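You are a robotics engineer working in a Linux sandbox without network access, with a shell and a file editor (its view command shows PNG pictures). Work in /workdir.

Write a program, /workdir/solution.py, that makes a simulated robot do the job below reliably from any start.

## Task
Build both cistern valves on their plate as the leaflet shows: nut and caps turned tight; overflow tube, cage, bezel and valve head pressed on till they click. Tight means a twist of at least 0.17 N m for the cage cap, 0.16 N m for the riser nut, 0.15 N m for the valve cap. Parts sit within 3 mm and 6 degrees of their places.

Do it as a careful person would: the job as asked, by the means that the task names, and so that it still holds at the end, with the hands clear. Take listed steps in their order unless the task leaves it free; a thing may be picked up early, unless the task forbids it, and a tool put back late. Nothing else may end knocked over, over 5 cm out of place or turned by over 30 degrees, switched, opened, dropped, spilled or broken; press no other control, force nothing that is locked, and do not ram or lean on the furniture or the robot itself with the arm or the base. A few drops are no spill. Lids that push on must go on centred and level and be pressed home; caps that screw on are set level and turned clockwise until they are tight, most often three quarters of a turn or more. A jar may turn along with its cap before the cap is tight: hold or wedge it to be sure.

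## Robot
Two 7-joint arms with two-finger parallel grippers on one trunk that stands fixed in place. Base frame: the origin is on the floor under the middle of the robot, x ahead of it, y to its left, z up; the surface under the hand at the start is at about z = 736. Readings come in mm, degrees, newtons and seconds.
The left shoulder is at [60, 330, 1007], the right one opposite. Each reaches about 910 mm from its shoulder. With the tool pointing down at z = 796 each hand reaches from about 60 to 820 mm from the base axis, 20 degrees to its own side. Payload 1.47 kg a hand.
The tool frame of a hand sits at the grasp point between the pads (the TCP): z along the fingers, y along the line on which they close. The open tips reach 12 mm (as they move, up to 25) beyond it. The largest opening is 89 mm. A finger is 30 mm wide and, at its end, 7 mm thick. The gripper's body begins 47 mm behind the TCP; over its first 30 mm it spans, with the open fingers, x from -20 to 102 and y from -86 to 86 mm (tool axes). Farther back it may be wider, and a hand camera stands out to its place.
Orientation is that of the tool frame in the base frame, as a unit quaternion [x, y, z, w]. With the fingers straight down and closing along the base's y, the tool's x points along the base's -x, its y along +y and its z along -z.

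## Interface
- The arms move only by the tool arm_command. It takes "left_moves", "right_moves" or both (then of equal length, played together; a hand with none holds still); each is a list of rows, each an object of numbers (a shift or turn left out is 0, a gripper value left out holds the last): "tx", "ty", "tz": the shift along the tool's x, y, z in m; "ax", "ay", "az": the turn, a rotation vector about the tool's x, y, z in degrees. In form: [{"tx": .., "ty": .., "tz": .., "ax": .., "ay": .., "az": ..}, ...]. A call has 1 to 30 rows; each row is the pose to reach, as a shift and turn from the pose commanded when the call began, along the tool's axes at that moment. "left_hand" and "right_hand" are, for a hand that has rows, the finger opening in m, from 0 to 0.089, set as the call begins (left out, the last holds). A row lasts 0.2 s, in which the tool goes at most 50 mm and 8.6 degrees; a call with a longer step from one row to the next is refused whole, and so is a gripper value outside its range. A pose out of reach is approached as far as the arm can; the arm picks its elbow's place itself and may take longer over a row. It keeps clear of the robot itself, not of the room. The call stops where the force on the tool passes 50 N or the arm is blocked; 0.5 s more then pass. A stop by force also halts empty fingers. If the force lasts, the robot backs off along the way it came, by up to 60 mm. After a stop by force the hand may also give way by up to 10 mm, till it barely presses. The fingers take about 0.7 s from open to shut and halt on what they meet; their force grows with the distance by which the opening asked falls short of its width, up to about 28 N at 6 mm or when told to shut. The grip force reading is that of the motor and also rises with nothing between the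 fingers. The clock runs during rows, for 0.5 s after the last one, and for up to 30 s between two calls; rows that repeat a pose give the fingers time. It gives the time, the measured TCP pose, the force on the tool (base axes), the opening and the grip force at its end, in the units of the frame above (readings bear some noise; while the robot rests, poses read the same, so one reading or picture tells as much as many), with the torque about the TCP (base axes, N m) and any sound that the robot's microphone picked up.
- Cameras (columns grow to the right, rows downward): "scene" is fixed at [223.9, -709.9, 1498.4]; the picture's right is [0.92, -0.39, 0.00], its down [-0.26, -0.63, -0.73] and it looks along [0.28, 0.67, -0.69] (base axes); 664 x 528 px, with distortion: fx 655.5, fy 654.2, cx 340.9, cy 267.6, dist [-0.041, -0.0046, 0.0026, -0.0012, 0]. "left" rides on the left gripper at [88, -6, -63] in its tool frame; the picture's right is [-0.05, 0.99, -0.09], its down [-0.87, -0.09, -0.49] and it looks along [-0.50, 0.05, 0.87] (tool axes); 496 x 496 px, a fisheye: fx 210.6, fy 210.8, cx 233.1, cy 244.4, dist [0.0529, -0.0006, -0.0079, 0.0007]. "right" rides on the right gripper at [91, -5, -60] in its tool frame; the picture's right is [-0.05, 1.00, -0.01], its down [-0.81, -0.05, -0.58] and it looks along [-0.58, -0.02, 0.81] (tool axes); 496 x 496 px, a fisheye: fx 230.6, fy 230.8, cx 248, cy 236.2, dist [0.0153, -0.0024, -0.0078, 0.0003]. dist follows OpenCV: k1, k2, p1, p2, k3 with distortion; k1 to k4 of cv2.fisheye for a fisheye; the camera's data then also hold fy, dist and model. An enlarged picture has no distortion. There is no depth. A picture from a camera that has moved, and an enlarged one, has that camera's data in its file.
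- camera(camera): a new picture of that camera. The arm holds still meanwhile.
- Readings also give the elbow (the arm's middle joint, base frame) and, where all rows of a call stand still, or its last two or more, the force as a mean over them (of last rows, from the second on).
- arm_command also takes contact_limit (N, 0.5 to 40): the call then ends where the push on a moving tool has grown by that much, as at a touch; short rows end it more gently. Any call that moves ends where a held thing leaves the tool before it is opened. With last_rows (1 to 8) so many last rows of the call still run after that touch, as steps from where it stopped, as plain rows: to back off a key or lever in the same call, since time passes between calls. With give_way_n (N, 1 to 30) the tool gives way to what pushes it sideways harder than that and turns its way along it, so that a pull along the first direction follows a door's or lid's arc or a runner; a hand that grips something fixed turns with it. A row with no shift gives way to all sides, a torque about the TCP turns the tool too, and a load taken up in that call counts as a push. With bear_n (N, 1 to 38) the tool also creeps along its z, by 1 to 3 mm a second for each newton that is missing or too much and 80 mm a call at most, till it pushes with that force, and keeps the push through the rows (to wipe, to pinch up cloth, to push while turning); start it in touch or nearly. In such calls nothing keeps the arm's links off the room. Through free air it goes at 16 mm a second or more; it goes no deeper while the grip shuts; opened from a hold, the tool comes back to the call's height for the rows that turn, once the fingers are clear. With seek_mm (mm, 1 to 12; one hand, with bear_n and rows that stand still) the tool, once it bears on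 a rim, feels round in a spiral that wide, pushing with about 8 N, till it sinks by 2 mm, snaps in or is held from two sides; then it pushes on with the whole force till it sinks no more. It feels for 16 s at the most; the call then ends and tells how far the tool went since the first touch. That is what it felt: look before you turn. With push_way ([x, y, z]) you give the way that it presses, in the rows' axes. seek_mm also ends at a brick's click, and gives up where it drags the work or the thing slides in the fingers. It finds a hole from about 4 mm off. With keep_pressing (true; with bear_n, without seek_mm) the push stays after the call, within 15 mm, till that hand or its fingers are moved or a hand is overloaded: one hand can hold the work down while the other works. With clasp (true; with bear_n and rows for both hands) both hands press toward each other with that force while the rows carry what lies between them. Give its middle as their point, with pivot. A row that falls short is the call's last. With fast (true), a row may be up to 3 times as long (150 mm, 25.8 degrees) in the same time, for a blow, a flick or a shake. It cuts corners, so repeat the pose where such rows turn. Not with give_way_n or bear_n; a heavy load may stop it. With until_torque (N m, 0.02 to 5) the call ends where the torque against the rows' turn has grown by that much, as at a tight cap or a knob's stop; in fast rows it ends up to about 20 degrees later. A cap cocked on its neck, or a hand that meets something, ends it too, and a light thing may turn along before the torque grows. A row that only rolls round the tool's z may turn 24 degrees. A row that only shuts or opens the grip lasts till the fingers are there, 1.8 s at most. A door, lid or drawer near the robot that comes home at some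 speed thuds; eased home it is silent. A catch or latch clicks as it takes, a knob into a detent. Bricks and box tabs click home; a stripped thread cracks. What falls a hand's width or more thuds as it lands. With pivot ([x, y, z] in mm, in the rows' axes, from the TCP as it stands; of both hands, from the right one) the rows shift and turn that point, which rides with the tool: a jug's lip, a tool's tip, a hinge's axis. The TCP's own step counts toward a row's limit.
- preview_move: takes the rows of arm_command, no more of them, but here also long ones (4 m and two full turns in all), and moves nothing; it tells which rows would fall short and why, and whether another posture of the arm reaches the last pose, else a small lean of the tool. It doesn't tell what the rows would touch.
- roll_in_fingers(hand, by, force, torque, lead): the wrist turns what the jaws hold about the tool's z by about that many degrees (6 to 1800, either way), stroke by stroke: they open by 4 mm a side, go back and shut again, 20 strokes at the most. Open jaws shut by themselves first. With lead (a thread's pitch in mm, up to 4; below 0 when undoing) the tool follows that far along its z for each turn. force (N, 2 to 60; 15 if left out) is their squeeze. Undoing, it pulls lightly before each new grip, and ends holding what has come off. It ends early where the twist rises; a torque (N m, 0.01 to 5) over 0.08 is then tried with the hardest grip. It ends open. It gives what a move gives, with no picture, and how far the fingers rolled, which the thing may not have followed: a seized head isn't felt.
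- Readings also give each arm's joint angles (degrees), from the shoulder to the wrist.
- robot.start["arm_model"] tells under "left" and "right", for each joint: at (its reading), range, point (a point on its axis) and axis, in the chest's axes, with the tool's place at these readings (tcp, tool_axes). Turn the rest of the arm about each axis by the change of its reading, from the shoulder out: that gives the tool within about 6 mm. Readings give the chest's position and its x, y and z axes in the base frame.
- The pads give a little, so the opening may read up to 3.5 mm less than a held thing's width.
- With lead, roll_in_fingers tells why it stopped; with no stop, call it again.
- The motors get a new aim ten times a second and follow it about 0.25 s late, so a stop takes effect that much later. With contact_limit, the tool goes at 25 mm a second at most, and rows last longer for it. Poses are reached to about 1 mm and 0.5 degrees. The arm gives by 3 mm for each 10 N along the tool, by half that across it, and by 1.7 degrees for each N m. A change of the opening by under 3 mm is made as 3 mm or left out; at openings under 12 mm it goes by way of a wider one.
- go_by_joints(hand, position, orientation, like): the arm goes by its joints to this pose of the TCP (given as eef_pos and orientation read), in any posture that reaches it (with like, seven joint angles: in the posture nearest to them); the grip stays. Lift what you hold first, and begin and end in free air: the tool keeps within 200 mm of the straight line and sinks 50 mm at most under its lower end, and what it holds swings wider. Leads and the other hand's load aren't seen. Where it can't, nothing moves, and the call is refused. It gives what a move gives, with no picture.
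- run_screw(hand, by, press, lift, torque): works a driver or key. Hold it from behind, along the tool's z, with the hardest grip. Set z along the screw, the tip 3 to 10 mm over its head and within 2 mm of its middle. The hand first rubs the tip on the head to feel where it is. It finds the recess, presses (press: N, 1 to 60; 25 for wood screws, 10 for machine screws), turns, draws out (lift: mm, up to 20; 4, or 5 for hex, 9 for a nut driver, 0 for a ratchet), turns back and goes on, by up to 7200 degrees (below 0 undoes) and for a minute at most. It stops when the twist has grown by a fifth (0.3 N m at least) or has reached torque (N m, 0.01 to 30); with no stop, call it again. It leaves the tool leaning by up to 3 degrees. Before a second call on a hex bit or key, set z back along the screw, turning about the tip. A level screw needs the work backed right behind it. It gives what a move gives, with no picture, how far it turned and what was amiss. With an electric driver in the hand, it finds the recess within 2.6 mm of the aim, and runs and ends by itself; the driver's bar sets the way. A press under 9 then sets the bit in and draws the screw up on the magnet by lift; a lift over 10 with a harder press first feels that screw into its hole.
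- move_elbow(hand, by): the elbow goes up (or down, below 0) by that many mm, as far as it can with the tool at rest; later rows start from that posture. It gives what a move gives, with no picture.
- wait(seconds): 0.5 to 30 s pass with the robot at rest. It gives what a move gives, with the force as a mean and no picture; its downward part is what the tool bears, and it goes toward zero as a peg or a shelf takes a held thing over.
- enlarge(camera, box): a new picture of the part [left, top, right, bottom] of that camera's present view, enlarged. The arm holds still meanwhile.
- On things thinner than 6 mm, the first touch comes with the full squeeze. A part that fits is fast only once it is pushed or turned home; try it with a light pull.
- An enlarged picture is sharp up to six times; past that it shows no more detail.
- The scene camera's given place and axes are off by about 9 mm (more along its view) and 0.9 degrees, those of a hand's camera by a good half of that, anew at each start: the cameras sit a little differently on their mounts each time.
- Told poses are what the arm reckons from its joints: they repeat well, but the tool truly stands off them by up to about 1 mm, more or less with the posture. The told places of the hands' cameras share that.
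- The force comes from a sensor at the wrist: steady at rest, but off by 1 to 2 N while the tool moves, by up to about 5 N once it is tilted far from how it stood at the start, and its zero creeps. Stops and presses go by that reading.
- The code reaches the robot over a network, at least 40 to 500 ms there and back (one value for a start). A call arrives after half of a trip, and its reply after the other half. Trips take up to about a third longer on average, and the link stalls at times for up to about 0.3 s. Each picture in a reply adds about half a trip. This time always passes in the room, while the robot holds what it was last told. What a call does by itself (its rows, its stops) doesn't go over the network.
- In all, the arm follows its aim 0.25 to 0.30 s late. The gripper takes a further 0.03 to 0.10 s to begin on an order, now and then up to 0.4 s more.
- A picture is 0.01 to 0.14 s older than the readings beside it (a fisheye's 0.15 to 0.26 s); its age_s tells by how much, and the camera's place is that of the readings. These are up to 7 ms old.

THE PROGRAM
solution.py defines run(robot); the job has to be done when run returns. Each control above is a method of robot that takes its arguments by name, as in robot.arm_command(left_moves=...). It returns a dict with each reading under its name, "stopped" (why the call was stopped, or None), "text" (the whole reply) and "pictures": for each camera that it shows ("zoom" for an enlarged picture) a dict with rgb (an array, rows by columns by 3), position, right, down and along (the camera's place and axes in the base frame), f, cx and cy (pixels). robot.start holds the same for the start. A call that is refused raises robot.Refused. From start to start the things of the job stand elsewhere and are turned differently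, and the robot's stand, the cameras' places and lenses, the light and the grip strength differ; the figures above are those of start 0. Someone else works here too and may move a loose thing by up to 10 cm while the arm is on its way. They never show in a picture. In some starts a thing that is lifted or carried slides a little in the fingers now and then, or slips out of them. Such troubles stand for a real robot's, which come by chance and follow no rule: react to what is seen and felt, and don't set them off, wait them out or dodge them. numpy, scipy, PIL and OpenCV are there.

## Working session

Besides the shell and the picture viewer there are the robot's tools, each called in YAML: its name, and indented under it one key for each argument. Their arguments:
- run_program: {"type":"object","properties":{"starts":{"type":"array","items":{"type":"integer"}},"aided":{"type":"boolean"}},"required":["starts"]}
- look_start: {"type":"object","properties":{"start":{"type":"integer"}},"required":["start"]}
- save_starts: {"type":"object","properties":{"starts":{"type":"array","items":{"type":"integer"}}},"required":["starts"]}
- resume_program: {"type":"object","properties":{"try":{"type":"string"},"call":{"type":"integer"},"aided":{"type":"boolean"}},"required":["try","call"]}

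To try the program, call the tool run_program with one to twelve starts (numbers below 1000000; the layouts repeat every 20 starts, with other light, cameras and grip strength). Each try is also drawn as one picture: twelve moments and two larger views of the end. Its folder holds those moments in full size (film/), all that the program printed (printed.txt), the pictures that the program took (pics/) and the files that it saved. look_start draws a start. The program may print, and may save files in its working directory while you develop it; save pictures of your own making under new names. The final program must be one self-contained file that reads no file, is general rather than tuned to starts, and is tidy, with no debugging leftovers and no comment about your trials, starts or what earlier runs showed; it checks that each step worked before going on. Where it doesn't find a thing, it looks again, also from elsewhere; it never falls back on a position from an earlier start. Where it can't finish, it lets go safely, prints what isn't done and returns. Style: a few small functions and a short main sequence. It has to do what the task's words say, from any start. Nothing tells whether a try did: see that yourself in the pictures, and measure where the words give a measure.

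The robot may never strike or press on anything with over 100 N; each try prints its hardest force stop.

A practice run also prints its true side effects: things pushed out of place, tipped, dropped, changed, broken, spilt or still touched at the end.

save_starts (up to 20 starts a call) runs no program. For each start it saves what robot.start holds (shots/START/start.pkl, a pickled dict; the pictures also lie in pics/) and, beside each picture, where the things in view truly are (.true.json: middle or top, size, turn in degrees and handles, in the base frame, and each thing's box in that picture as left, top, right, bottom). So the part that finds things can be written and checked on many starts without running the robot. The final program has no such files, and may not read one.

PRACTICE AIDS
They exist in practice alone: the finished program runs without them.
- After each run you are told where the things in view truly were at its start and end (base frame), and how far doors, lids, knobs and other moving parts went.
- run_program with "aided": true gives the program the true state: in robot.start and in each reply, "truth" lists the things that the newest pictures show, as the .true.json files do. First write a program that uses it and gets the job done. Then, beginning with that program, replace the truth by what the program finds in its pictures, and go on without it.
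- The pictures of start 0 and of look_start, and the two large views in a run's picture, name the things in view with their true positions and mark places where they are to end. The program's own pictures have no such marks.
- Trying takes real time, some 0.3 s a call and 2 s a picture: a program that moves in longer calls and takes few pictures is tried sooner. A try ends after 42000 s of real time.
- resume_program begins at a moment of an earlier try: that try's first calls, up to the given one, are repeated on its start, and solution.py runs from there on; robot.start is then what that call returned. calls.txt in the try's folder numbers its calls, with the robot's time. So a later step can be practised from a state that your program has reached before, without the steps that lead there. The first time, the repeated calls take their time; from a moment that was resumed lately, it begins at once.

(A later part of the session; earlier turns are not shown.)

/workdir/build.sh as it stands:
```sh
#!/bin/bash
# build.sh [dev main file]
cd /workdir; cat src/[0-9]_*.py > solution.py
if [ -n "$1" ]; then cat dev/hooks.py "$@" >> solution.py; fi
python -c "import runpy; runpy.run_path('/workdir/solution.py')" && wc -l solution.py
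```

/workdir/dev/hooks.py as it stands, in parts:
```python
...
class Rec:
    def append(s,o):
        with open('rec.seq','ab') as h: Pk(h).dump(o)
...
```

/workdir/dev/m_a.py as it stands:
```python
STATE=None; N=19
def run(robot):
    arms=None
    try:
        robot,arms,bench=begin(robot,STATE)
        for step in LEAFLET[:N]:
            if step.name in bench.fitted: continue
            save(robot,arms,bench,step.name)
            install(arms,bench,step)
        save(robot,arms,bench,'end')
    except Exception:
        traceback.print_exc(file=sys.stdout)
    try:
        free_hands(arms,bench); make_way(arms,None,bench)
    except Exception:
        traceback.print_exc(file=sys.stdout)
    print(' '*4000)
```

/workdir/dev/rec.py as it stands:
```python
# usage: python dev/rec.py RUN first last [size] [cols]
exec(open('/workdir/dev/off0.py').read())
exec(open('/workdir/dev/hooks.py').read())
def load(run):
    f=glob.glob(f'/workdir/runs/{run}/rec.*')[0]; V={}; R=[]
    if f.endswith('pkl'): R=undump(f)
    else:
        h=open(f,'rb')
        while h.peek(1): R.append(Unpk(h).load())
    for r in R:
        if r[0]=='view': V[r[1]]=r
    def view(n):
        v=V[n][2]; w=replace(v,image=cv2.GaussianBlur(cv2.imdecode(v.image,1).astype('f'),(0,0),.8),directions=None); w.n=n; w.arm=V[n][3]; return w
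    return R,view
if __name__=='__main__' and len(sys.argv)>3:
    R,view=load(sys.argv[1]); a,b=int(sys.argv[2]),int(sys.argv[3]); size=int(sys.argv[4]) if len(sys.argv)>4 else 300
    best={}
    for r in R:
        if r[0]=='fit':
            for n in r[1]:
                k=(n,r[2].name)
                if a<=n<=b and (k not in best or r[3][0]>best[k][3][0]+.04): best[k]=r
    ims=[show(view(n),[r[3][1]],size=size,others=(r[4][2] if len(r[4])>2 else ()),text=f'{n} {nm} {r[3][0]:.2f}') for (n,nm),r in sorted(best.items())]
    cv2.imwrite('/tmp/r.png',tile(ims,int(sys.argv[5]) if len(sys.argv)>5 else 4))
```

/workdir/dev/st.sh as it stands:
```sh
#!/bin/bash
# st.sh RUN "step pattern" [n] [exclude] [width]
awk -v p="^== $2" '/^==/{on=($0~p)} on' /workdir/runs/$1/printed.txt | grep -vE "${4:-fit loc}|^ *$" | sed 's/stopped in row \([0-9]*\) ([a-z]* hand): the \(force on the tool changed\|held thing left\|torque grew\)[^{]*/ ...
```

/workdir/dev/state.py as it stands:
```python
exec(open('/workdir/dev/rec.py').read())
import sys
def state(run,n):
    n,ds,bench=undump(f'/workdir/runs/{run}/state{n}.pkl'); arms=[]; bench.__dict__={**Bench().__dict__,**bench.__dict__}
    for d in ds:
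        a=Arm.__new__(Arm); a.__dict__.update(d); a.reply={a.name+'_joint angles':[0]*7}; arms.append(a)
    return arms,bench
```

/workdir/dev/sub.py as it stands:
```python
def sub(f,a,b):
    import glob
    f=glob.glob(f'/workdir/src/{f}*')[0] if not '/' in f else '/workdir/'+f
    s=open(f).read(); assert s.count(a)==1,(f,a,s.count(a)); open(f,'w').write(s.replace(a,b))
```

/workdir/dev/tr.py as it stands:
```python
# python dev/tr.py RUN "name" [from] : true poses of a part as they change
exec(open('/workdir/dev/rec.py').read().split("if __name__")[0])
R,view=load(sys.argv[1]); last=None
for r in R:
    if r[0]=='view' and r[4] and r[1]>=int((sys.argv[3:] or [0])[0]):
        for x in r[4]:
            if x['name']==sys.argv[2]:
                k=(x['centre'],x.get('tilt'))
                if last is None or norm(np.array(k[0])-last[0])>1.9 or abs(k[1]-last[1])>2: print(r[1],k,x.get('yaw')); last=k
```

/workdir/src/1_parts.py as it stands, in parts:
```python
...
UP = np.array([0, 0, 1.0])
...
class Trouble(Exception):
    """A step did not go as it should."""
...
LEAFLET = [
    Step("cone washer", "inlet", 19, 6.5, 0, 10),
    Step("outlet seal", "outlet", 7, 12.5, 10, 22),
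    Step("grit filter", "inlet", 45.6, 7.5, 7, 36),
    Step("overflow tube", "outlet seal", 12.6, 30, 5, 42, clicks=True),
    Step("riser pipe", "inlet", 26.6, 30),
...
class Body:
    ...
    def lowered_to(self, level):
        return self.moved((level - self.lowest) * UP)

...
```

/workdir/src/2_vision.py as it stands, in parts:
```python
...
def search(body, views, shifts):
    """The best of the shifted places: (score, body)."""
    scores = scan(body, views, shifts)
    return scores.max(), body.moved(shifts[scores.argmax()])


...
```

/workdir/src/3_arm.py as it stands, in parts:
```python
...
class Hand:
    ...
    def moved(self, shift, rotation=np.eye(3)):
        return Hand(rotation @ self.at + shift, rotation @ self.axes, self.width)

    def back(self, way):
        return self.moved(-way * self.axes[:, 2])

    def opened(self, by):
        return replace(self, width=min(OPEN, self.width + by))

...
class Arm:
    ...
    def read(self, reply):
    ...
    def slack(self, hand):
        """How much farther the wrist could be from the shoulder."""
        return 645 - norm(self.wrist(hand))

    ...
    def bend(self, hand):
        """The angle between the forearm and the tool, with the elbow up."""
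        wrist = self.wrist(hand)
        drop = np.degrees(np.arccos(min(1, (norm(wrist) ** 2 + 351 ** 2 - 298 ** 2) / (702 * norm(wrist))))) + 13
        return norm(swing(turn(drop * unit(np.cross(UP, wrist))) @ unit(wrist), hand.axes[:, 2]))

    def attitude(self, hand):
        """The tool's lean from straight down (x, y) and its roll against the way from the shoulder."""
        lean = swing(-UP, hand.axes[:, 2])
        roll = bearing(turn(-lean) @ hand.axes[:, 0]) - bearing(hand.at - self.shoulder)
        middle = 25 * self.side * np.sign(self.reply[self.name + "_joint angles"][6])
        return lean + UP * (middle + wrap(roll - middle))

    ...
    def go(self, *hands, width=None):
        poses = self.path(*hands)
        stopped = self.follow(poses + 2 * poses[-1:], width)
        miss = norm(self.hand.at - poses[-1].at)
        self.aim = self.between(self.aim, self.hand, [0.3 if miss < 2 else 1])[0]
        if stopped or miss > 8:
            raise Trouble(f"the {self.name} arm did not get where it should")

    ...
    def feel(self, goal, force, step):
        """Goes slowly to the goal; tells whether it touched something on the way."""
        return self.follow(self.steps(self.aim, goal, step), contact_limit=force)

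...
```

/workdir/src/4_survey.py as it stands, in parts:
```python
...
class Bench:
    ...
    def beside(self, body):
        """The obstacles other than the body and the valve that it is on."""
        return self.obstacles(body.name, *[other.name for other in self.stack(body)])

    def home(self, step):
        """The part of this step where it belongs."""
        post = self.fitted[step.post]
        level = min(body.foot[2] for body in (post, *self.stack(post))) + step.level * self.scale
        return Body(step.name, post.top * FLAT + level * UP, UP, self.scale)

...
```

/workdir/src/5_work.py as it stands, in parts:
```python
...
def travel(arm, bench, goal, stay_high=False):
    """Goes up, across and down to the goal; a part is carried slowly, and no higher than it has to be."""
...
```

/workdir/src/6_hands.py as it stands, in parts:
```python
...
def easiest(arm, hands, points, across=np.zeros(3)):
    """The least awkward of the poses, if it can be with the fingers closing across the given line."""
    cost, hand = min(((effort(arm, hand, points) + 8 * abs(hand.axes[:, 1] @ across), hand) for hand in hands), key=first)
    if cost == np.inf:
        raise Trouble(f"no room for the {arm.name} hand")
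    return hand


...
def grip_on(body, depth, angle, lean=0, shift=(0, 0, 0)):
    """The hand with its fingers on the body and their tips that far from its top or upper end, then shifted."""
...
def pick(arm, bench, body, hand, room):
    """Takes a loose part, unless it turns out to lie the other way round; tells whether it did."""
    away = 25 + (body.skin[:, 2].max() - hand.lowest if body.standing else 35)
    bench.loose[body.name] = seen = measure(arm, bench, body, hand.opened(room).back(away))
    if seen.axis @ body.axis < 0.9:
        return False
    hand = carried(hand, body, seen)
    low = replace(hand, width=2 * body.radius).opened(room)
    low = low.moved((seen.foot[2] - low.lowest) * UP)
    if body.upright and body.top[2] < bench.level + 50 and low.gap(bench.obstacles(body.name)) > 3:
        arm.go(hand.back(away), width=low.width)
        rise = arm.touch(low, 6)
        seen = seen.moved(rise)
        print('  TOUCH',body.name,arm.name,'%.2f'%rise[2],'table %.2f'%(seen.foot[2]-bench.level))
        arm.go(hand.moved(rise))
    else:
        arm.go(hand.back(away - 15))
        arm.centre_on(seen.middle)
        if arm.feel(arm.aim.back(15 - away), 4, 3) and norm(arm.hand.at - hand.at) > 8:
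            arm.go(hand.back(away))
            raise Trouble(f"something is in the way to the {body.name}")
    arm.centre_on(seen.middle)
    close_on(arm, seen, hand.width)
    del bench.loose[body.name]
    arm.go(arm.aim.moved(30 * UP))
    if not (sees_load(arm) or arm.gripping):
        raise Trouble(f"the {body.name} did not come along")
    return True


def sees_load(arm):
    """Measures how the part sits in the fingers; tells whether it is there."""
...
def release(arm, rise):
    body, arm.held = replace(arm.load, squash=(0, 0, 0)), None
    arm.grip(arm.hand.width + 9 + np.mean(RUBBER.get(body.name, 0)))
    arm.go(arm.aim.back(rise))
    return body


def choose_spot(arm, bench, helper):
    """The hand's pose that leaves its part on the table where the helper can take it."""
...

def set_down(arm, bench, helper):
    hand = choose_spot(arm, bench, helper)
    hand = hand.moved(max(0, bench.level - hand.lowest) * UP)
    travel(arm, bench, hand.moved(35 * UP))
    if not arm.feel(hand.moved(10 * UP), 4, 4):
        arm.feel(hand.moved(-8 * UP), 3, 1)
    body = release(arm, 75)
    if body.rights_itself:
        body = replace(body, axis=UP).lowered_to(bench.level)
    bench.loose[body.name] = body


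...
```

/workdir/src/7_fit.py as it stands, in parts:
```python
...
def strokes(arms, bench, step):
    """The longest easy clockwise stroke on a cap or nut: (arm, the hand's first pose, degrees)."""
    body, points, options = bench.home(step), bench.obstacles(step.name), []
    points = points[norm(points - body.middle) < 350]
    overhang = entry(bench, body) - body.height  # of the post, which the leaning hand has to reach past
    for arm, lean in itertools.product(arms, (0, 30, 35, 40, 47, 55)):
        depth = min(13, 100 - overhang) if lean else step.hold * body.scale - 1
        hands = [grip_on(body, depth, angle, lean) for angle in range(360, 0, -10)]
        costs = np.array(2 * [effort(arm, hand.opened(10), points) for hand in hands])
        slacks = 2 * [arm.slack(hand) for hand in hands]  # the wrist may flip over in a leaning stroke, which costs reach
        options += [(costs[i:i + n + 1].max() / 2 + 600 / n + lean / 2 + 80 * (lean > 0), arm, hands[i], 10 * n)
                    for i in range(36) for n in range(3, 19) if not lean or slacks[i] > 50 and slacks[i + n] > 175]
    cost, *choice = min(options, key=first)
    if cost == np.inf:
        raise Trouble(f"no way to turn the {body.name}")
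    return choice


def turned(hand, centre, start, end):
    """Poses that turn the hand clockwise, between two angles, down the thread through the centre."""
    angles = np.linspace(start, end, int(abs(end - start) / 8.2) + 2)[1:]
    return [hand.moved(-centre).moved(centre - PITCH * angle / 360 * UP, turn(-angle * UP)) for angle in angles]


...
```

```bash
cd /workdir && dev/st.sh 079_start71 "valve cap" 50 "fit loc|stock|LOAD|held" 200 | tail -28; dev/st.sh 077_start51 "valve cap" 50 "fit loc|stock|LOAD|held" 200 | grep "steady\|strokes"
```

```text
 after 0.76 col 0.5 [0.51 0.42 3.85] right valve cap hid 0.13
 steady 0.6546406900018582 [0.24 -0.1 0.42] [-24.8 40.2 12.3 115.8 90.9 80.9 -155.7]
 #1397 2132s arm_ r {'right_hand': 0.0392} 1 [616.8 -171.5 852.5] F [0.4 -1.0 -0.9] M [0.12 -0.02 0.08] w 38.8 0.1 
 #1398 2133s arm_ r {'right_hand': 0.0362} 1 [616.8 -171.5 852.6] F [0.6 -1.2 -0.6] M [0.12 -0.03 0.09] w 37.2 2.2 
 #1399 2134s arm_ r {'right_hand': 0.0} 1 [616.8 -171.5 852.6] F [0.6 -1.4 -0.8] M [0.11 -0.02 0.1] w 37.2 25.2 
 #1400 2136s arm_ r {'right_hand': 0.0532} 1 [616.8 -171.5 852.6] F [0.4 -1.1 -0.9] M [0.11 -0.02 0.08] w 53.6 0.0 
At the valve cap: no way to turn the valve cap.
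 fit [1404] 0.10 valve head [622.42 -154.34 855.22] ax[0. 0.] s1.023
 after 0.77 col 0.8 [0.49 0.41 4.17] right valve cap hid 0.10
 fit [1405] 0.11 valve head [622.42 -154.36 855.22] ax[0. 0.] s1.023
 after 0.77 col 0.8 [0.49 0.39 4.2] right valve cap hid 0.11
 steady 0.6435007772389839 [-0.02 0.02 0.6] [-26.8 40.4 14.7 116.2 90.5 79.5 -155.9]
 #1410 2157s arm_ r {'right_hand': 0.0392} 1 [616.8 -171.6 852.5] F [0.6 -1.2 -0.9] M [0.12 -0.02 0.11] w 39.5 0.1 
 #1411 2158s arm_ r {'right_hand': 0.0362} 1 [616.9 -171.6 852.5] F [0.6 -1.1 -0.8] M [0.12 -0.04 0.1] w 37.2 0.4 
 #1412 2159s arm_ r {'right_hand': 0.0} 1 [616.9 -171.7 852.6] F [0.6 -1.2 -0.9] M [0.13 -0.03 0.09] w 37.2 24.5 
 #1413 2161s arm_ r {'right_hand': 0.0532} 1 [616.9 -171.6 852.5] F [0.7 -1.2 -0.7] M [0.1 -0.01 0.13] w 53.6 0.0 
At the valve cap: no way to turn the valve cap.
 fit [1417] 0.13 valve head [622.37 -154.77 855.2] ax[0. 0.] s1.023
 after 0.79 col 0.8 [0.76 0.72 4.57] right valve cap hid 0.13
 fit [1418] 0.13 valve head [622.36 -154.79 855.21] ax[0. 0.] s1.023
 after 0.79 col 0.8 [0.69 0.74 4.51] right valve cap hid 0.13
 steady 0.6523248565165402 [-0.44 0.2 -0.09] [-29.7 41.0 17.9 115.9 88.7 77.8 -155.7]
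 #1423 2181s arm_ r {'right_hand': 0.0392} 1 [616.7 -170.7 852.6] F [0.7 -1.2 -1.1] M [0.15 -0.03 0.13] w 39.5 0.1 
 #1424 2183s arm_ r {'right_hand': 0.0362} 1 [616.7 -170.7 852.6] F [0.7 -1.2 -0.7] M [0.14 -0.04 0.1] w 37.2 0.4 
 #1425 2184s arm_ r {'right_hand': 0.0} 1 [616.7 -170.8 852.6] F [0.6 -1.3 -0.9] M [0.13 -0.03 0.1] w 37.2 23.7 
 #1426 2186s arm_ r {'right_hand': 0.0532} 1 [616.7 -170.8 852.6] F [0.5 -1.1 -1.0] M [0.14 -0.03 0.1] w 53.6 0.0 
At the valve cap: no way to turn the valve cap.
 fit [1430] 0.11 valve head [622.25 -154.58 855.27] ax[0. 0.] s1.023
 steady 0.5394083445388381 [2.16 -0.79 0.42] [-77.9 91.6 73.2 122.4 16.9 26.9 -120.2]
 strokes left [-15. -25.98 10.86] 70
```

```bash
cd /workdir && dev/st.sh 079_start66 "valve cage" 400 "stock|fit loc" 300 | sed -n '28,100p'; python dev/tr.py 079_start66 "overflow tube" | tail -12
```

```text
At the valve cage: the valve cage has slipped.
 LOAD valve cage left 0.13 [-0.23 -0.01 0.01]
 held [0.11 0. 99.55] [0.03 -0.] [([-6.1 1.5 30.5] 3)]
 spot [411.91 -149.87 838.77] [-0.02 -0.02 -1.07]
 #999 1441s arm_ l {'contact_limit': 4} 7 [408.6 -149.2 879.3] F [0.3 -0.6 -0.4] M [0.07 0.0 0.01] w 44.3 27.0 row2 force on the tool changed 
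 grip left [407.58 -150.07 838.62] [0. 0. 4.09] w 53.5 22
 measure valve cage left 0.66 col 1.2 [-1.59 -0.13 -0.27]
 #1013 1463s arm_ l {'left_hand': 0.0} 1 [409.0 -148.5 842.6] F [0.1 -0.8 -0.3] M [0.09 0.04 0.01] w 53.3 27.6 
 close valve cage 53.5 -0.2
 LOAD valve cage left 0.62 [0.36 -0.12 0.13]
 held [0.16 0.36 99.5] [0.08 -0.32] [([0.1 0.5 -4.5] 0)]
 measure seat left 0.40 [-0.34 -0.48 -0.18]
 LOAD valve cage left 0.66 [0.23 -0.3 0.12]
 held [-0.15 0.58 99.37] [0.26 -0.26] [([-0.7 0.2 -4.3] 0)]
 #1033 1490s arm_ l {'contact_limit': 3} 12 [550.5 140.7 900.9] F [0.3 -0.5 -1.1] M [0.11 0.04 0.0] w 53.3 26.8 row5 force on the tool changed 
 lower #1033 [-4. 115.43 8.08 2.] 117.5<0.3> 116.5<0.4> 116.8<0.4> 115.4<0.2> 114.2<0.3> 112.9<0.2> 112.9<0.7> 111.4<0.2> 37.5<0.6> end [0.42 -0.69]
 press #1039 [6. 893.88] 95.7:-1(-1,0) 94.8:1(-1,-0) 94.6:2(-0,-0) 94.4:3(-1,-0) 93.9:3(-1,-0) 94.2:0(-0,-0) drift [-2.1 -0.3]
 seek True [548.4 140.4 894.18]
 #1040 1497s arm_ l {'contact_limit': 3} 8 [548.7 140.1 898.3] F [0.4 -0.7 0.4] M [0.09 -0.03 0.01] w 53.3 27.7 row3 force on the tool changed 
 lower #1040 [-4. 115.43 8.08 2.] 34.9<0.6> end [0.61 0.21]
 press #1043 [6. 891.28] 93.9:3(-1,0) 93.6:7(-2,-1) 93.7:0(-0,0) drift [-0.7 0.2]
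 #1046 1504s arm_ l {'contact_limit': 2} 6 [549.3 139.4 896.8] F [0.4 -0.5 0.3] M [0.11 -0.06 0.02] w 53.3 27.8 row6 force on the tool changed 
 press #1051 [6. 891.28] 92.8:1(0,-0) 92.6:3(-1,-0) 91.8:5(-1,-0) 91.1:6(-1,-0) 91.5:1(0,-0) drift [-1.4 2.1]
 seek True [547.9 141.5 891.48]
 #1052 1510s arm_ l {'contact_limit': 3} 8 [548.1 141.3 895.3] F [0.2 -0.5 0.1] M [0.13 -0.01 0.01] w 53.3 27.7 row2 force on the tool changed 
 lower #1052 [-4. 115.43 8.08 2.] 31.9<1.0>0(1) end [0.09 -1.19]
 press #1056 [6. 888.28] 90.9:2(-1,0) 90.6:4(-1,0) 88.7:5(-2,-0) 89.0:1(-0,-0) drift [-0.7 0.4]
 seek True [547.4 141.7 888.98]
 #1057 1515s arm_ l {'contact_limit': 3} 7 [546.6 141.3 892.0] F [0.0 -0.7 -0.9] M [0.13 -0.01 0.01] w 53.3 27.6 row3 force on the tool changed 
 lower #1057 [-4. 115.43 8.08 2.] 28.6<0.7>-2(1) end [-0.33 0.36]
 press #1063 [6. 884.98] 87.2:-1(-0,0) 86.8:2(-1,0) 86.0:4(-2,-0) 85.6:5(-2,0) 84.8:5(-2,0) 85.6:0(-0,0) drift [-0.4 0.3]
 seek True [546.2 141.6 885.58]
 #1064 1521s arm_ l {'contact_limit': 3} 5 [547.1 141.4 889.0] F [0.3 -0.4 0.2] M [0.09 -0.08 0.01] w 53.3 28.0 row3 force on the tool changed 
 lower #1064 [-4. 115.43 8.08 2.] 25.6<1.6> end [1.69 -0.47]
 press #1069 [6. 881.98] 84.9:2(-1,-1) 84.6:4(-1,-1) 83.1:6(-2,-1) 80.6:5(-2,-0) 81.1:1(1,-0) drift [-3.1 0.]
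 seek True [544. 141.4 881.08]
 #1070 1527s arm_ l {'contact_limit': 3} 4 [543.8 141.2 884.9] F [0.8 -0.6 -0.1] M [0.14 -0.08 0.02] w 52.9 27.5 row2 force on the tool changed 
 lower #1070 [-4. 115.43 8.08 2.] 21.5<0.9>-1(0) end [-0.39 0.61]
 press #1074 [6. 877.88] 80.2:2(-1,0) 79.8:4(-2,-0) 78.0:4(-3,-0) 78.1:1(0,0) drift [-1.5 1.6]
 seek True [542.3 142.8 878.08]
 #1075 1532s arm_ l {'contact_limit': 3} 3 [542.4 142.2 881.5] F [0.1 -0.6 0.2] M [0.07 -0.04 0.0] w 52.9 26.8 row3 force on the tool changed 
 lower #1075 [-4. 115.43 8.08 2.] 18.1<0.3>0(1) end [0.33 -0.28]
 press #1079 [6. 874.48] 77.3:2(-0,-0) 76.3:4(-1,-1) 74.8:6(-3,-1) 74.8:0(0,-0) drift [-3.6 1.2]
 seek True [538.8 143.4 874.78]
 #1080 1536s arm_ l {'contact_limit': 3} 2 [539.6 142.9 878.8] F [0.5 -0.6 0.1] M [0.07 -0.05 0.01] w 52.9 26.8 row2 force on the tool changed 
 lower #1080 [-4. 115.43 8.08 2.] 15.4<0.2>0(1) end [-0.09 -0.22]
 press #1084 [6. 871.78] 74.3:2(-0,-0) 73.2:4(-2,-0) 72.1:6(-4,-0) 72.6:1(0,0) drift [-2.6 0.4]
 seek True [537. 143.3 872.58]
 #1085 1541s arm_ l {'contact_limit': 3} 1 [537.3 143.2 876.6] F [0.4 -0.2 0.9] M [0.12 -0.1 0.03] w 52.6 26.5 row1 force on the tool changed 
 lower #1085 [-4. 115.43 8.08 2.] 13.2<0.1>0(1) end [0.09 0.03]
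 press #1089 [6. 869.58] 72.2:3(-0,-0) 71.5:5(-2,-0) 69.9:6(-4,-0) 70.4:1(1,0) drift [-3.1 1.8]
 seek True [534.2 145. 870.38]
 lower #1092 [-4. 115.43 8.08 2.] 10.9<0.4>2(2) 10.8<0.2>2(1) 9.9<0.8>3(2) end [-0.72 -0.4]
 press #1096 [6. 864.18] 67.4:4(-0,-0) 67.4:8(-3,-1) 67.2:11(-2,-1) 67.7:1(2,0) drift [-2.2 0.2]
 #1099 1555s arm_ l {'contact_limit': 2} 6 [534.6 144.4 873.6] F [-0.3 -0.7 -0.7] M [0.16 0.03 0.02] w 52.6 26.3 row2 force on the tool changed 
 press #1103 [6. 864.18] 69.3:1(-1,0) 67.6:4(-3,-0) 67.5:6(-4,-0) 67.7:0(-0,0) drift [-1.2 0.6]
 #1106 1562s arm_ l {'contact_limit': 2} 5 [533.5 145.0 871.8] F [-0.2 -0.5 -0.2] M [0.11 -0.03 0.01] w 52.6 26.6 row4 force on the tool changed 
 press #1110 [6. 864.18] 67.5:3(-2,-0) 67.3:4(-1,-0) 67.0:8(-2,-1) 67.4:0(-0,0) drift [0.2 0.3]
 #1112 1568s arm_ l {'contact_limit': 3} 3 [534.6 145.8 873.1] F [-0.2 -0.3 -0.6] M [0.09 0.04 0.01] w 52.6 26.7 row3 force on the tool changed 
 #1113 1569s arm_ l {'contact_limit': 2} 6 [534.5 145.9 872.8] F [-0.3 -0.3 -0.8] M [0.11 0.04 0.01] w 52.6 26.7 row3 force on the tool changed 
 press #1117 [6. 864.18] 68.3:1(-1,-0) 67.4:4(-3,-0) 67.0:7(-3,-1) 67.6:1(-1,-0) drift [-1.1 -1.]
 #1120 1577s arm_ l {'contact_limit': 2} 6 [533.0 143.1 872.4] F [-0.5 0.4 0.1] M [0.23 0.02 0.03] w 52.6 25.6 row5 force on the tool changed 
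 press #1124 [6. 864.18] 68.4:3(-1,-0) 68.2:6(-1,-0) 67.7:9(-2,-0) 68.2:1(0,1) drift [0.3 0.]
 #1127 1584s arm_ l {'contact_limit': 2} 6 [534.6 146.0 873.2] F [-0.2 -0.4 -0.8] M [0.13 0.05 0.02] w 52.6 26.3 row3 force on the tool changed 
 press #1131 [6. 864.18] 67.7:0(-1,-0) 67.5:4(-3,-0) 67.3:8(-5,-0) 67.4:1(-1,1) drift [-1.2 -1.5]
 #1133 1590s arm_ l {'contact_limit': 3} 3 [534.2 142.3 873.9] F [-0.4 -0.2 -0.5] M [0.09 0.03 0.02] w 52.6 26.1 row3 force on the tool changed 
 #1134 1591s arm_ l {'contact_limit': 2} 6 [534.0 142.6 873.5] F [-0.1 -0.1 -0.6] M [0.11 0.03 0.01] w 52.6 26.5 row3 force on the tool changed 
 press #1138 [6. 864.18] 69.0:2(-0,-0) 67.8:4(-2,-1) 67.4:6(-1,-1) 67.5:0(0,-0) drift [-0.8 1.6]
 #1140 1597s arm_ l {'contact_limit': 3} 4 [534.6 143.0 874.2] F [-0.2 -0.4 -0.6] M [0.11 0.08 0.02] w 52.6 26.9 row4 force on the tool changed 
 #1141 1598s arm_ l {'contact_limit': 2} 6 [534.5 143.1 874.0] F [-0.1 -0.3 -0.7] M [0.11 0.07 0.02] w 52.6 27.0 row3 force on the tool changed 
 press #1145 [6. 864.18] 68.2:1(-2,-0) 67.7:3(-2,-1) 67.6:6(-3,-1) 67.7:0(-0,-0) drift [-0.8 1.5]
 #1148 1606s arm_ l {'contact_limit': 2} 6 [533.0 145.5 871.3] F [0.3 -0.7 0.4] M [0.11 -0.07 0.02] w 52.6 26.8 row5 force on the tool changed 
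 press #1152 [6. 864.18] 66.9:2(-1,0) 66.6:4(-1,-0) 66.5:8(-3,-0) 67.4:1(0,0) drift [-1.6 1.6]
7 ([357.0, 254.0, 761.0], 94) -160.0
345 ([356.0, 254.0, 790.0], 93) -159.0
355 ([460.0, 569.0, 799.0], 0) 76.0
363 ([460.0, 569.0, 829.0], 0) 76.0
366 ([468.0, 160.0, 912.0], 0) 31.0
369 ([551.0, 140.0, 855.0], 0) 31.0
401 ([551.0, 139.0, 823.0], 0) 31.0
994 ([587.0, 130.0, 829.0], 34) 35.0
1004 ([628.0, 118.0, 775.0], 104) 89.0
1184 ([625.0, 121.0, 775.0], 103) 95.0
1771 ([625.0, 119.0, 775.0], 104) 97.0
```

```bash
cd /workdir && python dev/tr.py 079_start66 "valve cage" | head -14; python dev/tr.py 079_start25 "valve cage" | head -10; grep -h "close valve cage" runs/07[2-9]*/printed.txt | awk '{print $5}' | sort -n | uniq -c | tr '\n' ' '; python dev/rec.py 079_start66 974 1016 330 4
```

```text
7 ([842.0, 350.0, 779.0], 102) -24.0
943 ([842.0, 350.0, 808.0], 102) -24.0
956 ([556.0, 620.0, 779.0], 102) -131.0
965 ([556.0, 619.0, 809.0], 103) -131.0
974 ([533.0, 642.0, 806.0], 0) -51.0
987 ([537.0, 644.0, 806.0], 0) -46.0
991 ([472.0, 158.0, 931.0], 0) -90.0
994 ([558.0, 138.0, 931.0], 3) -91.0
1004 ([409.0, -149.0, 806.0], 0) -135.0
1015 ([409.0, -149.0, 836.0], 0) -135.0
1018 ([471.0, 167.0, 974.0], 0) -105.0
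1021 ([551.0, 139.0, 963.0], 0) -104.0
1184 ([545.0, 141.0, 841.0], 25) -100.0
1192 ([425.0, -180.0, 806.0], 0) -152.0
7 ([611.0, 259.0, 779.0], 102) 96.0
1239 ([612.0, 259.0, 808.0], 102) 96.0
1248 ([338.0, 43.0, 806.0], 0) -64.0
1263 ([343.0, 36.0, 806.0], 0) -49.0
1266 ([448.0, 49.0, 933.0], 0) -30.0
1269 ([498.0, 7.0, 935.0], 31) -26.0
1274 ([329.0, 9.0, 821.0], 33) -46.0
1290 ([311.0, 36.0, 806.0], 0) -52.0
1327 ([311.0, 36.0, 837.0], 0) -52.0
1330 ([443.0, 53.0, 970.0], 0) -37.0
      1 -1.1       2 -1.0       2 -0.9       6 -0.7       9 -0.6       1 -0.5      12 -0.4       3 -0.3      19 -0.2      11 -0.1       4 -0.0       2 0.0       1 0.1       8 0.2       4 0.3 
```

View /tmp/r.png

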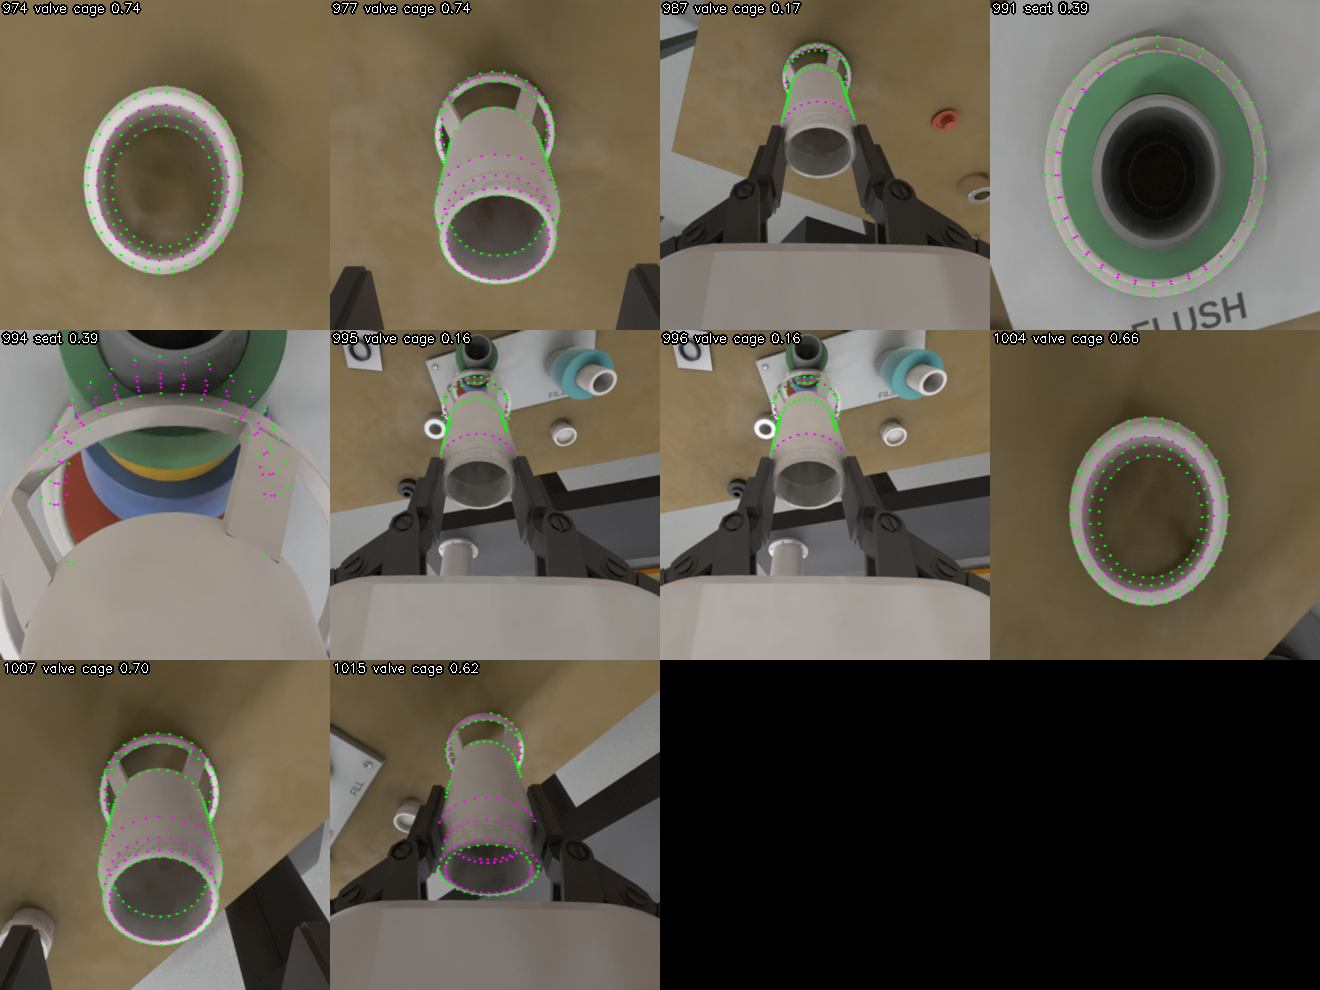

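```bash
cd /workdir && for r in runs/07[1-9]*; do echo $r $(dev/st.sh $(basename $r) "valve cage" 400 "stock|fit loc" 300 | grep -A3 -B1 "close valve cage" | grep -E "close|LOAD|hand': 0.0|held \[" | sed 's/.*F \(\[[^]]*\]\) M \(\[[^]]*\]\).*/F\1/; s/ close valve cage [0-9.]*//; s/ LOAD valve cage \(.\)[a-z]* \([0-9.]*\).* \([-0-9.]*\)\]/\1 \2 dz\3/; s/ held \[\([-0-9]*\).*/x\1 |/' | tr -d '\n'); done | cut -c1-250; sed -n '975,988p' runs/079_start66/calls.txt
```

```text
runs/071_start24 F[0.2 0.1 -1.4] -0.2l 0.38 dz0.23x66 |F[-0.5 -0.1 -0.3] -0.6l 0.66 dz0.11x-0 |
runs/072_start25 F[0.7 0.2 0.8] -0.3l 0.42 dz0.2x74 |F[0.8 0.6 0.7] -0.6l 0.60 dz0.25x-0 |
runs/072_start40 F[-0.9 0.3 0.5] -0.1l 0.48 dz0.21x-74 |F[-0.5 0.5 0.3] -0.1l 0.51 dz0.11x63 |F[-0.5 0.2 -0.4] -0.1l 0.70 dz-0.45x-0 |
runs/072_start41 F[-0.2 0.3 0.7] -0.1l 0.44 dz0.45x67 |F[-0.2 -0.3 0.5] -0.4l 0.64 dz0.38x-0 |
runs/072_start42 F[-0.2 -1.1 3.5] -0.6l 0.50 dz0.02x75 |F[0.0 -0.1 -0.9] -0.1l 0.65 dz0.2x0 |
runs/072_start43 F[0.2 1.4 1.6] -0.0l 0.45 dz0.03x72 |F[0.8 0.9 0.0] -0.0l 0.64 dz0.23x0 |
runs/072_start46 F[-0.1 -0.2 -0.1] -0.4l 0.53 dz-0.04x79 |F[-0.3 -0.1 -0.3] 0.0l 0.49 dz0.27x74 |F[0.0 -0.1 0.1] -0.7l 0.65 dz0.41x-1 |
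runs/072_start48 F[-0.1 0.7 -1.9] -0.4l 0.38 dz-0.21x-87 |F[-0.4 0.6 -1.8] 0.3l 0.48 dz0.05x73 |F[0.0 0.5 -1.9] 0.3l 0.65 dz0.15x0 |
runs/072_start49 F[-1.3 -0.6 -0.3] -0.3l 0.75 dz0.08x-72 |F[-1.2 0.1 -0.7] -0.6l 0.23 dz-4.44
runs/072_start50
runs/072_start53
runs/072_start56 F[0.5 0.0 0.0] 0.2l 0.46 dz0.46x75 |F[0.1 -0.3 0.3] -0.7r 0.63 dz0.08x-0 |
runs/072_start59 F[-0.1 0.5 -0.2] -0.2l 0.50 dz0.09x63 |F[0.2 -1.5 0.8] -0.2l 0.68 dz0.06x-0 |
runs/073_start53
runs/074_start48
runs/075_start48
runs/076_start53 F[-0.8 -1.5 0.1] -0.6l 0.37 dz0.44x-79 |F[0.6 -0.9 -0.5] 0.2l 0.45 dz-0.33x66 |F[-0.8 -1.0 0.6] 0.2l 0.68 dz0.x-0 |
runs/077_start25 F[0.3 0.1 0.5] -0.4l 0.77 dz0.37x-80 |F[0.1 -0.9 -0.1] -0.4r 0.60 dz0.14x-0 |
runs/077_start44 F[0.5 0.3 3.2] -0.0l 0.51 dz0.07x66 |F[0.0 -0.3 -0.4] -0.7l 0.60 dz-0.14x0 |
runs/077_start45 F[0.1 0.8 0.1] -0.1l 0.48 dz0.09x76 |F[0.4 -0.6 0.1] -0.7l 0.63 dz-0.19x0 |
runs/077_start47 F[-1.1 -0.1 0.7] -0.2l 0.23 dz-0.11x-80 |F[0.4 -1.4 1.4] -0.2r 0.43 dz-0.65x76 |F[0.2 -1.3 1.2] -0.2r 0.61 dz0.23x-0 |
runs/077_start48 F[0.0 0.3 -1.5] -0.4l 0.34 dz0.52x-87 |F[0.0 0.6 -1.5] 0.3l 0.45 dz-0.01x74 |F[0.1 0.4 -1.6] 0.3l 0.66 dz0.07x0 |
runs/077_start49 F[-1.4 -0.4 -0.2] -0.3l 0.72 dz-0.09x-71 |F[-1.1 0.0 -0.6] -0.6l 0.69 dz-0.62x-1 |
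runs/077_start50
runs/077_start51 F[-0.1 -0.2 0.2] -0.2l 0.43 dz-0.22x81 |F[1.1 1.3 -0.3] -0.2r 0.42 dz-0.07x69 |F[0.6 0.3 0.1] -0.2r 0.60 dz0.12x-0 |
runs/077_start52 F[-0.1 -0.5 -0.3] -0.2l 0.69 dz0.27x0 |
runs/077_start54 F[-0.7 0.1 -0.1] 0.2l 0.71 dz0.42x-70 |F[-0.4 0.4 0.0] 0.2l 0.59 dz0.04x0 |
runs/077_start55
runs/077_start57 F[-1.0 0.6 0.4] -0.2l 0.48 dz0.34x75 |F[-0.5 0.0 1.4] -1.0l 0.45 dz-31.73x-0 |F[-0.4 -0.1 1.2] -0.2l 0.61 dz0.27x-0 |
runs/078_start55 F[0.5 -2.2 -0.9] -0.6l 0.29 dz0.74x-73 |F[0.0 0.9 0.7] -0.2l 0.43 dz0.12x69 |F[-0.3 -1.1 0.7] -0.2l 0.65 dz-0.03x-0 |
runs/079_start25 F[0.8 0.3 0.6] -0.4l 0.44 dz0.32x75 |F[0.7 0.7 1.0] -0.7l 0.16 dz0.02x0 |F[0.9 1.0 0.9] -0.4l 0.67 dz-0.52x0 |
runs/079_start58 F[-0.7 0.5 0.6] 0.0l 0.70 dz-0.23x-78 |F[-0.3 0.4 0.7] -0.9l 0.57 dz0.x-0 |
runs/079_start60 F[-1.3 0.1 0.0] -0.1l 0.42 dz-0.12x-75 |F[-2.0 1.0 0.3] -0.1l 0.51 dz0.01x63 |F[-1.1 0.9 -0.4] -0.6l 0.67 dz-0.x-0 |
runs/079_start61 F[0.4 -0.1 -0.5] -1.0l 0.46 dz0.4x67 |F[0.3 0.1 -0.3] -0.4l 0.64 dz0.18x-0 |
runs/079_start62 F[0.6 -0.4 0.4] -0.4l 0.52 dz0.32x75 |F[0.4 0.5 -0.3] -0.9l 0.67 dz0.17x-0 |
runs/079_start63 F[1.5 1.5 1.5] -0.1l 0.52 dz-0.16x72 |F[0.6 -1.4 0.7] -0.1l 0.65 dz-0.06x-0 |
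runs/079_start64 F[0.0 0.1 0.3] -0.1l 0.49 dz0.27x66 |F[0.2 -0.3 0.7] -0.6l 0.58 dz0.46x-0 |
runs/079_start66 F[0.1 -0.5 -0.5] -0.2l 0.51 dz0.24x77 |F[0.3 -0.6 -0.8] 0.1l 0.46 dz0.04x73 |F[0.2 -0.5 -0.5] -0.6l 0.20 dz-20.68x0 |F[0.1 -0.8 -0.3] -0.2l 0.62 dz0.13x0 |F[0.2 -0.6 -0.4] -0.2l 0.59 dz0.17x-0 |F[0.4 -0.7 -0.4] -0.2l 0.66 dz-0.02x-0 
runs/079_start71 F[1.7 -1.7 4.2] -0.7l 0.66 dz-0.21x82 |F[0.8 -1.1 -0.1] -0.4r 0.46 dz0.18x69 |F[0.8 -1.1 0.0] -0.4r 0.63 dz-0.15x-0 |
runs/079_start73 F[-0.1 0.0 0.1] 0.2l 0.30 dz0.3x-69 |F[0.9 0.9 0.6] 0.2l 0.48 dz-0.57x66 |F[-0.1 -0.4 -0.2] 0.2l 0.66 dz0.09x-0 |
runs/079_start75 F[0.2 0.2 -0.1] -0.5l 0.34 dz0.52x-72 |F[0.2 -0.5 3.5] -0.2l 0.45 dz-0.24x68 |F[0.6 0.3 0.4] -0.2l 0.64 dz0.12x-0 |
runs/079_start78 F[0.4 0.1 0.0] -0.0l 0.74 dz-0.24x-78 |F[0.3 0.1 -0.3] -1.1l 0.62 dz0.08x-0 |
975 1402.3 s arm_command
976 1403.5 s arm_command
977 1403.7 s enlarge
978 1405.4 s arm_command
979 1407.0 s arm_command
980 1407.9 s arm_command
981 1408.8 s arm_command
982 1409.7 s arm_command
983 1410.5 s arm_command
984 1415.2 s arm_command
985 1417.0 s arm_command
986 1418.8 s arm_command
987 1419.0 s enlarge
988 1424.9 s arm_command
```

```bash
cd /workdir && cat > /tmp/e.py <<'E'
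exec(open('/workdir/dev/sub.py').read())
sub('7_','''        options += [(costs[i:i + n + 1].max() / 2 + 600 / n + lean / 2 + 80 * (lean > 0), arm, hands[i], 10 * n)
                    for i in range(36) for n in range(3, 19) if not lean or slacks[i] > 50 and slacks[i + n] > 175]
''','''        for i, n in itertools.product(range(36), range(3, 19)):
            extra = 80 + lean / 2 + 100 * (slacks[i] < 50 or slacks[i + n] < 175) if lean else 0
            options.append((costs[i:i + n + 1].max() / 2 + 600 / n + extra, arm, hands[i], 10 * n))
''')
sub('6_','''    """Takes a loose part, unless it turns out to lie the other way round; tells whether it did."""''','''    """Takes a loose part, unless it turns out to lie the other way round or slides; tells whether it did."""''')
sub('6_','''    arm.go(arm.aim.moved(30 * UP))
    if not (sees_load(arm) or arm.gripping):
        raise Trouble(f"the {body.name} did not come along")
    return True
''','''    return lift(arm, bench)


def lift(arm, bench):
    """Lifts the gripped part; tells whether it is held well, and else puts it back."""
    hand, body = arm.hand, arm.load
    arm.go(arm.aim.moved(30 * UP))
    in_place = sees_load(arm)
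    if not (in_place or arm.gripping):
        raise Trouble(f"the {body.name} did not come along")
    if arm.hand.width < hand.width - 3 or body.upright and not in_place:
        let_down(arm, bench, hand)
    return bool(arm.held)
''')
sub('6_','''def set_down(arm, bench, helper):
    hand = choose_spot(arm, bench, helper)
    hand = hand.moved(max(0, bench.level - hand.lowest) * UP)
    travel(arm, bench, hand.moved(35 * UP))
    if not arm.feel(hand.moved(10 * UP), 4, 4):
        arm.feel(hand.moved(-8 * UP), 3, 1)
    body = release(arm, 75)
    if body.rights_itself:
        body = replace(body, axis=UP).lowered_to(bench.level)
    bench.loose[body.name] = body
''','''def let_down(arm, bench, hand):
    """Feels down to about that pose and leaves the held part on the table."""
    if not arm.feel(hand.moved(10 * UP), 4, 4):
        arm.feel(hand.moved(-8 * UP), 3, 1)
    body = release(arm, 75)
    bench.loose[body.name] = (replace(body, axis=UP) if body.rights_itself else body).lowered_to(bench.level)


def set_down(arm, bench, helper):
    hand = choose_spot(arm, bench, helper)
    hand = hand.moved(max(0, bench.level - hand.lowest) * UP)
    travel(arm, bench, hand.moved(35 * UP))
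    let_down(arm, bench, hand)
''')
E
python /tmp/e.py; ./build.sh dev/m_a.py; cat > /tmp/s2.py <<'E'
import sys; sys.argv=['x']
exec(open('/workdir/dev/state.py').read())
import re
run='079_start71'
txt=open(f'/workdir/runs/{run}/printed.txt').read()
for name in ('valve cap','riser nut','cage cap'):
  n=int(re.search(r'== %s at call (\d+)'%name,txt).group(1))
  for to in [(623,-154),(660,-200),(680,-100),(680,0),(660,100),(430,-200),(430,100),(420,-50)]:
    arms,bench=state(run,n); step=[s for s in LEAFLET if s.name==name][0]
    d=np.r_[to-bench.fitted['inlet'].foot[:2],0]
    bench.loose={}; bench.fitted={k:b.moved(d) for k,b in bench.fitted.items()}; bench.clutter=bench.plate
    try:
        if name=='valve cap':
            head=bench.fitted['valve head']; arm=arms[1]
            hands=[grip_on(head,0.9*head.height,-angle*arm.side,90,(0,0,7)).opened(16) for angle in (70,80,90)]
            bench.hands=[easiest(arm,hands,bench.beside(head)).opened(-16)]; arms=arms[:1]
        arm,hand,stroke=strokes(arms,bench,step); c=bench.home(step).middle
        hs=[hand]+turned(hand,c,0,stroke)
        print(name,to,arm.name,arm.attitude(hand).round(),stroke,'slack',np.array([arm.slack(h) for h in hs[::3]]).round(0),'bend',np.array([arm.bend(h) for h in hs[::3]]).round(0))
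    except Trouble as t: print(name,to,t)
E
python /tmp/s2.py
```

```text
1781 solution.py
valve cap (623, -154) left [-15. -26.  11.] 70 slack [96. 96. 72. 29.] bend [26. 27. 41. 61.]
valve cap (660, -200) left [-15. -26.  12.] 50 slack [38. 39. 21.] bend [36. 35. 47.]
valve cap (680, -100) left [-15. -26.   5.] 60 slack [86. 80. 53.] bend [27. 31. 46.]
valve cap (680, 0) left [-19. -23. -12.] 70 slack [136. 112.  69.  15.] bend [22. 36. 55. 78.]
valve cap (660, 100) left [  0.   0. 141.] 100 slack [58. 58. 58. 58. 58.] bend [69. 69. 69. 69. 69.]
valve cap (430, -200) left [  0.   0. 135.] 60 slack [55. 55. 55.] bend [69. 69. 69.]
valve cap (430, 100) left [  0.   0. 142.] 80 slack [254. 254. 255. 255.] bend [53. 53. 53. 53.]
valve cap (420, -50) left [  0.   0. 137.] 60 slack [172. 172. 172.] bend [57. 57. 57.]
riser nut (623, -154) right [ 35.  20. 104.] 160 slack [ 67. 139. 208. 258. 278. 273. 239.] bend [76. 56. 39. 27. 24. 24. 31.]
riser nut (660, -200) right [38. 14. 99.] 150 slack [ 58. 130. 195. 240. 255. 246. 209.] bend [75. 54. 36. 24. 22. 23. 32.]
riser nut (680, -100) right [46.  8. 81.] 120 slack [ 64. 142. 198. 219. 215. 181.] bend [67. 46. 31. 28. 28. 35.]
riser nut (680, 0) left [ 30. -36.  69.] 80 slack [ 64. 133. 172. 180.] bend [59. 37. 25. 23.]
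riser nut (660, 100) left [ 41. -24.  83.] 100 slack [ 77. 153. 210. 236. 236.] bend [67. 47. 33. 30. 30.]
riser nut (430, -200) right [ 26.  31. 123.] 180 slack [208. 271. 345. 414. 458. 467. 454. 403.] bend [70. 58. 46. 37. 40. 47. 39. 38.]
riser nut (430, 100) left [ 38.  14. 143.] 160 slack [124. 173. 238. 310. 377. 418. 427.] bend [82. 72. 59. 46. 36. 37. 42.]
riser nut (420, -50) right [  0.  40. 143.] 180 slack [104. 154. 221. 296. 362. 401. 408. 389.] bend [85. 73. 59. 45. 35. 36. 39. 34.]
cage cap (623, -154) right [ 0.  0. 92.] 180 slack [52. 52. 52. 52. 52. 52. 52. 52.] bend [69. 69. 69. 69. 69. 69. 69. 69.]
cage cap (660, -200) right [ 0.  0. 87.] 180 slack [39. 39. 39. 39. 39. 39. 39. 39.] bend [71. 71. 71. 71. 71. 71. 71. 71.]
cage cap (680, -100) left [ 35. -42.  67.] 90 slack [ 77. 156. 199. 204.] bend [65. 41. 27. 25.]
cage cap (680, 0) left [ 0.  0. 88.] 180 slack [38. 38. 38. 39. 39. 39. 39. 39.] bend [71. 71. 71. 71. 71. 71. 71. 71.]
cage cap (660, 100) left [ 0.  0. 90.] 180 slack [80. 80. 80. 80. 80. 80. 80. 81.] bend [64. 64. 64. 64. 64. 64. 64. 64.]
cage cap (430, -200) right [ 0.  0. 86.] 180 slack [234. 234. 234. 234. 234. 234. 234. 234.] bend [52. 52. 52. 52. 52. 52. 52. 52.]
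cage cap (430, 100) left [ 0.  0. 95.] 180 slack [294. 294. 294. 294. 294. 294. 294. 294.] bend [50. 50. 50. 50. 50. 50. 50. 50.]
cage cap (420, -50) left [ 0.  0. 94.] 180 slack [244. 244. 244. 244. 244. 244. 244. 244.] bend [51. 51. 51. 51. 51. 51. 51. 51.]
```

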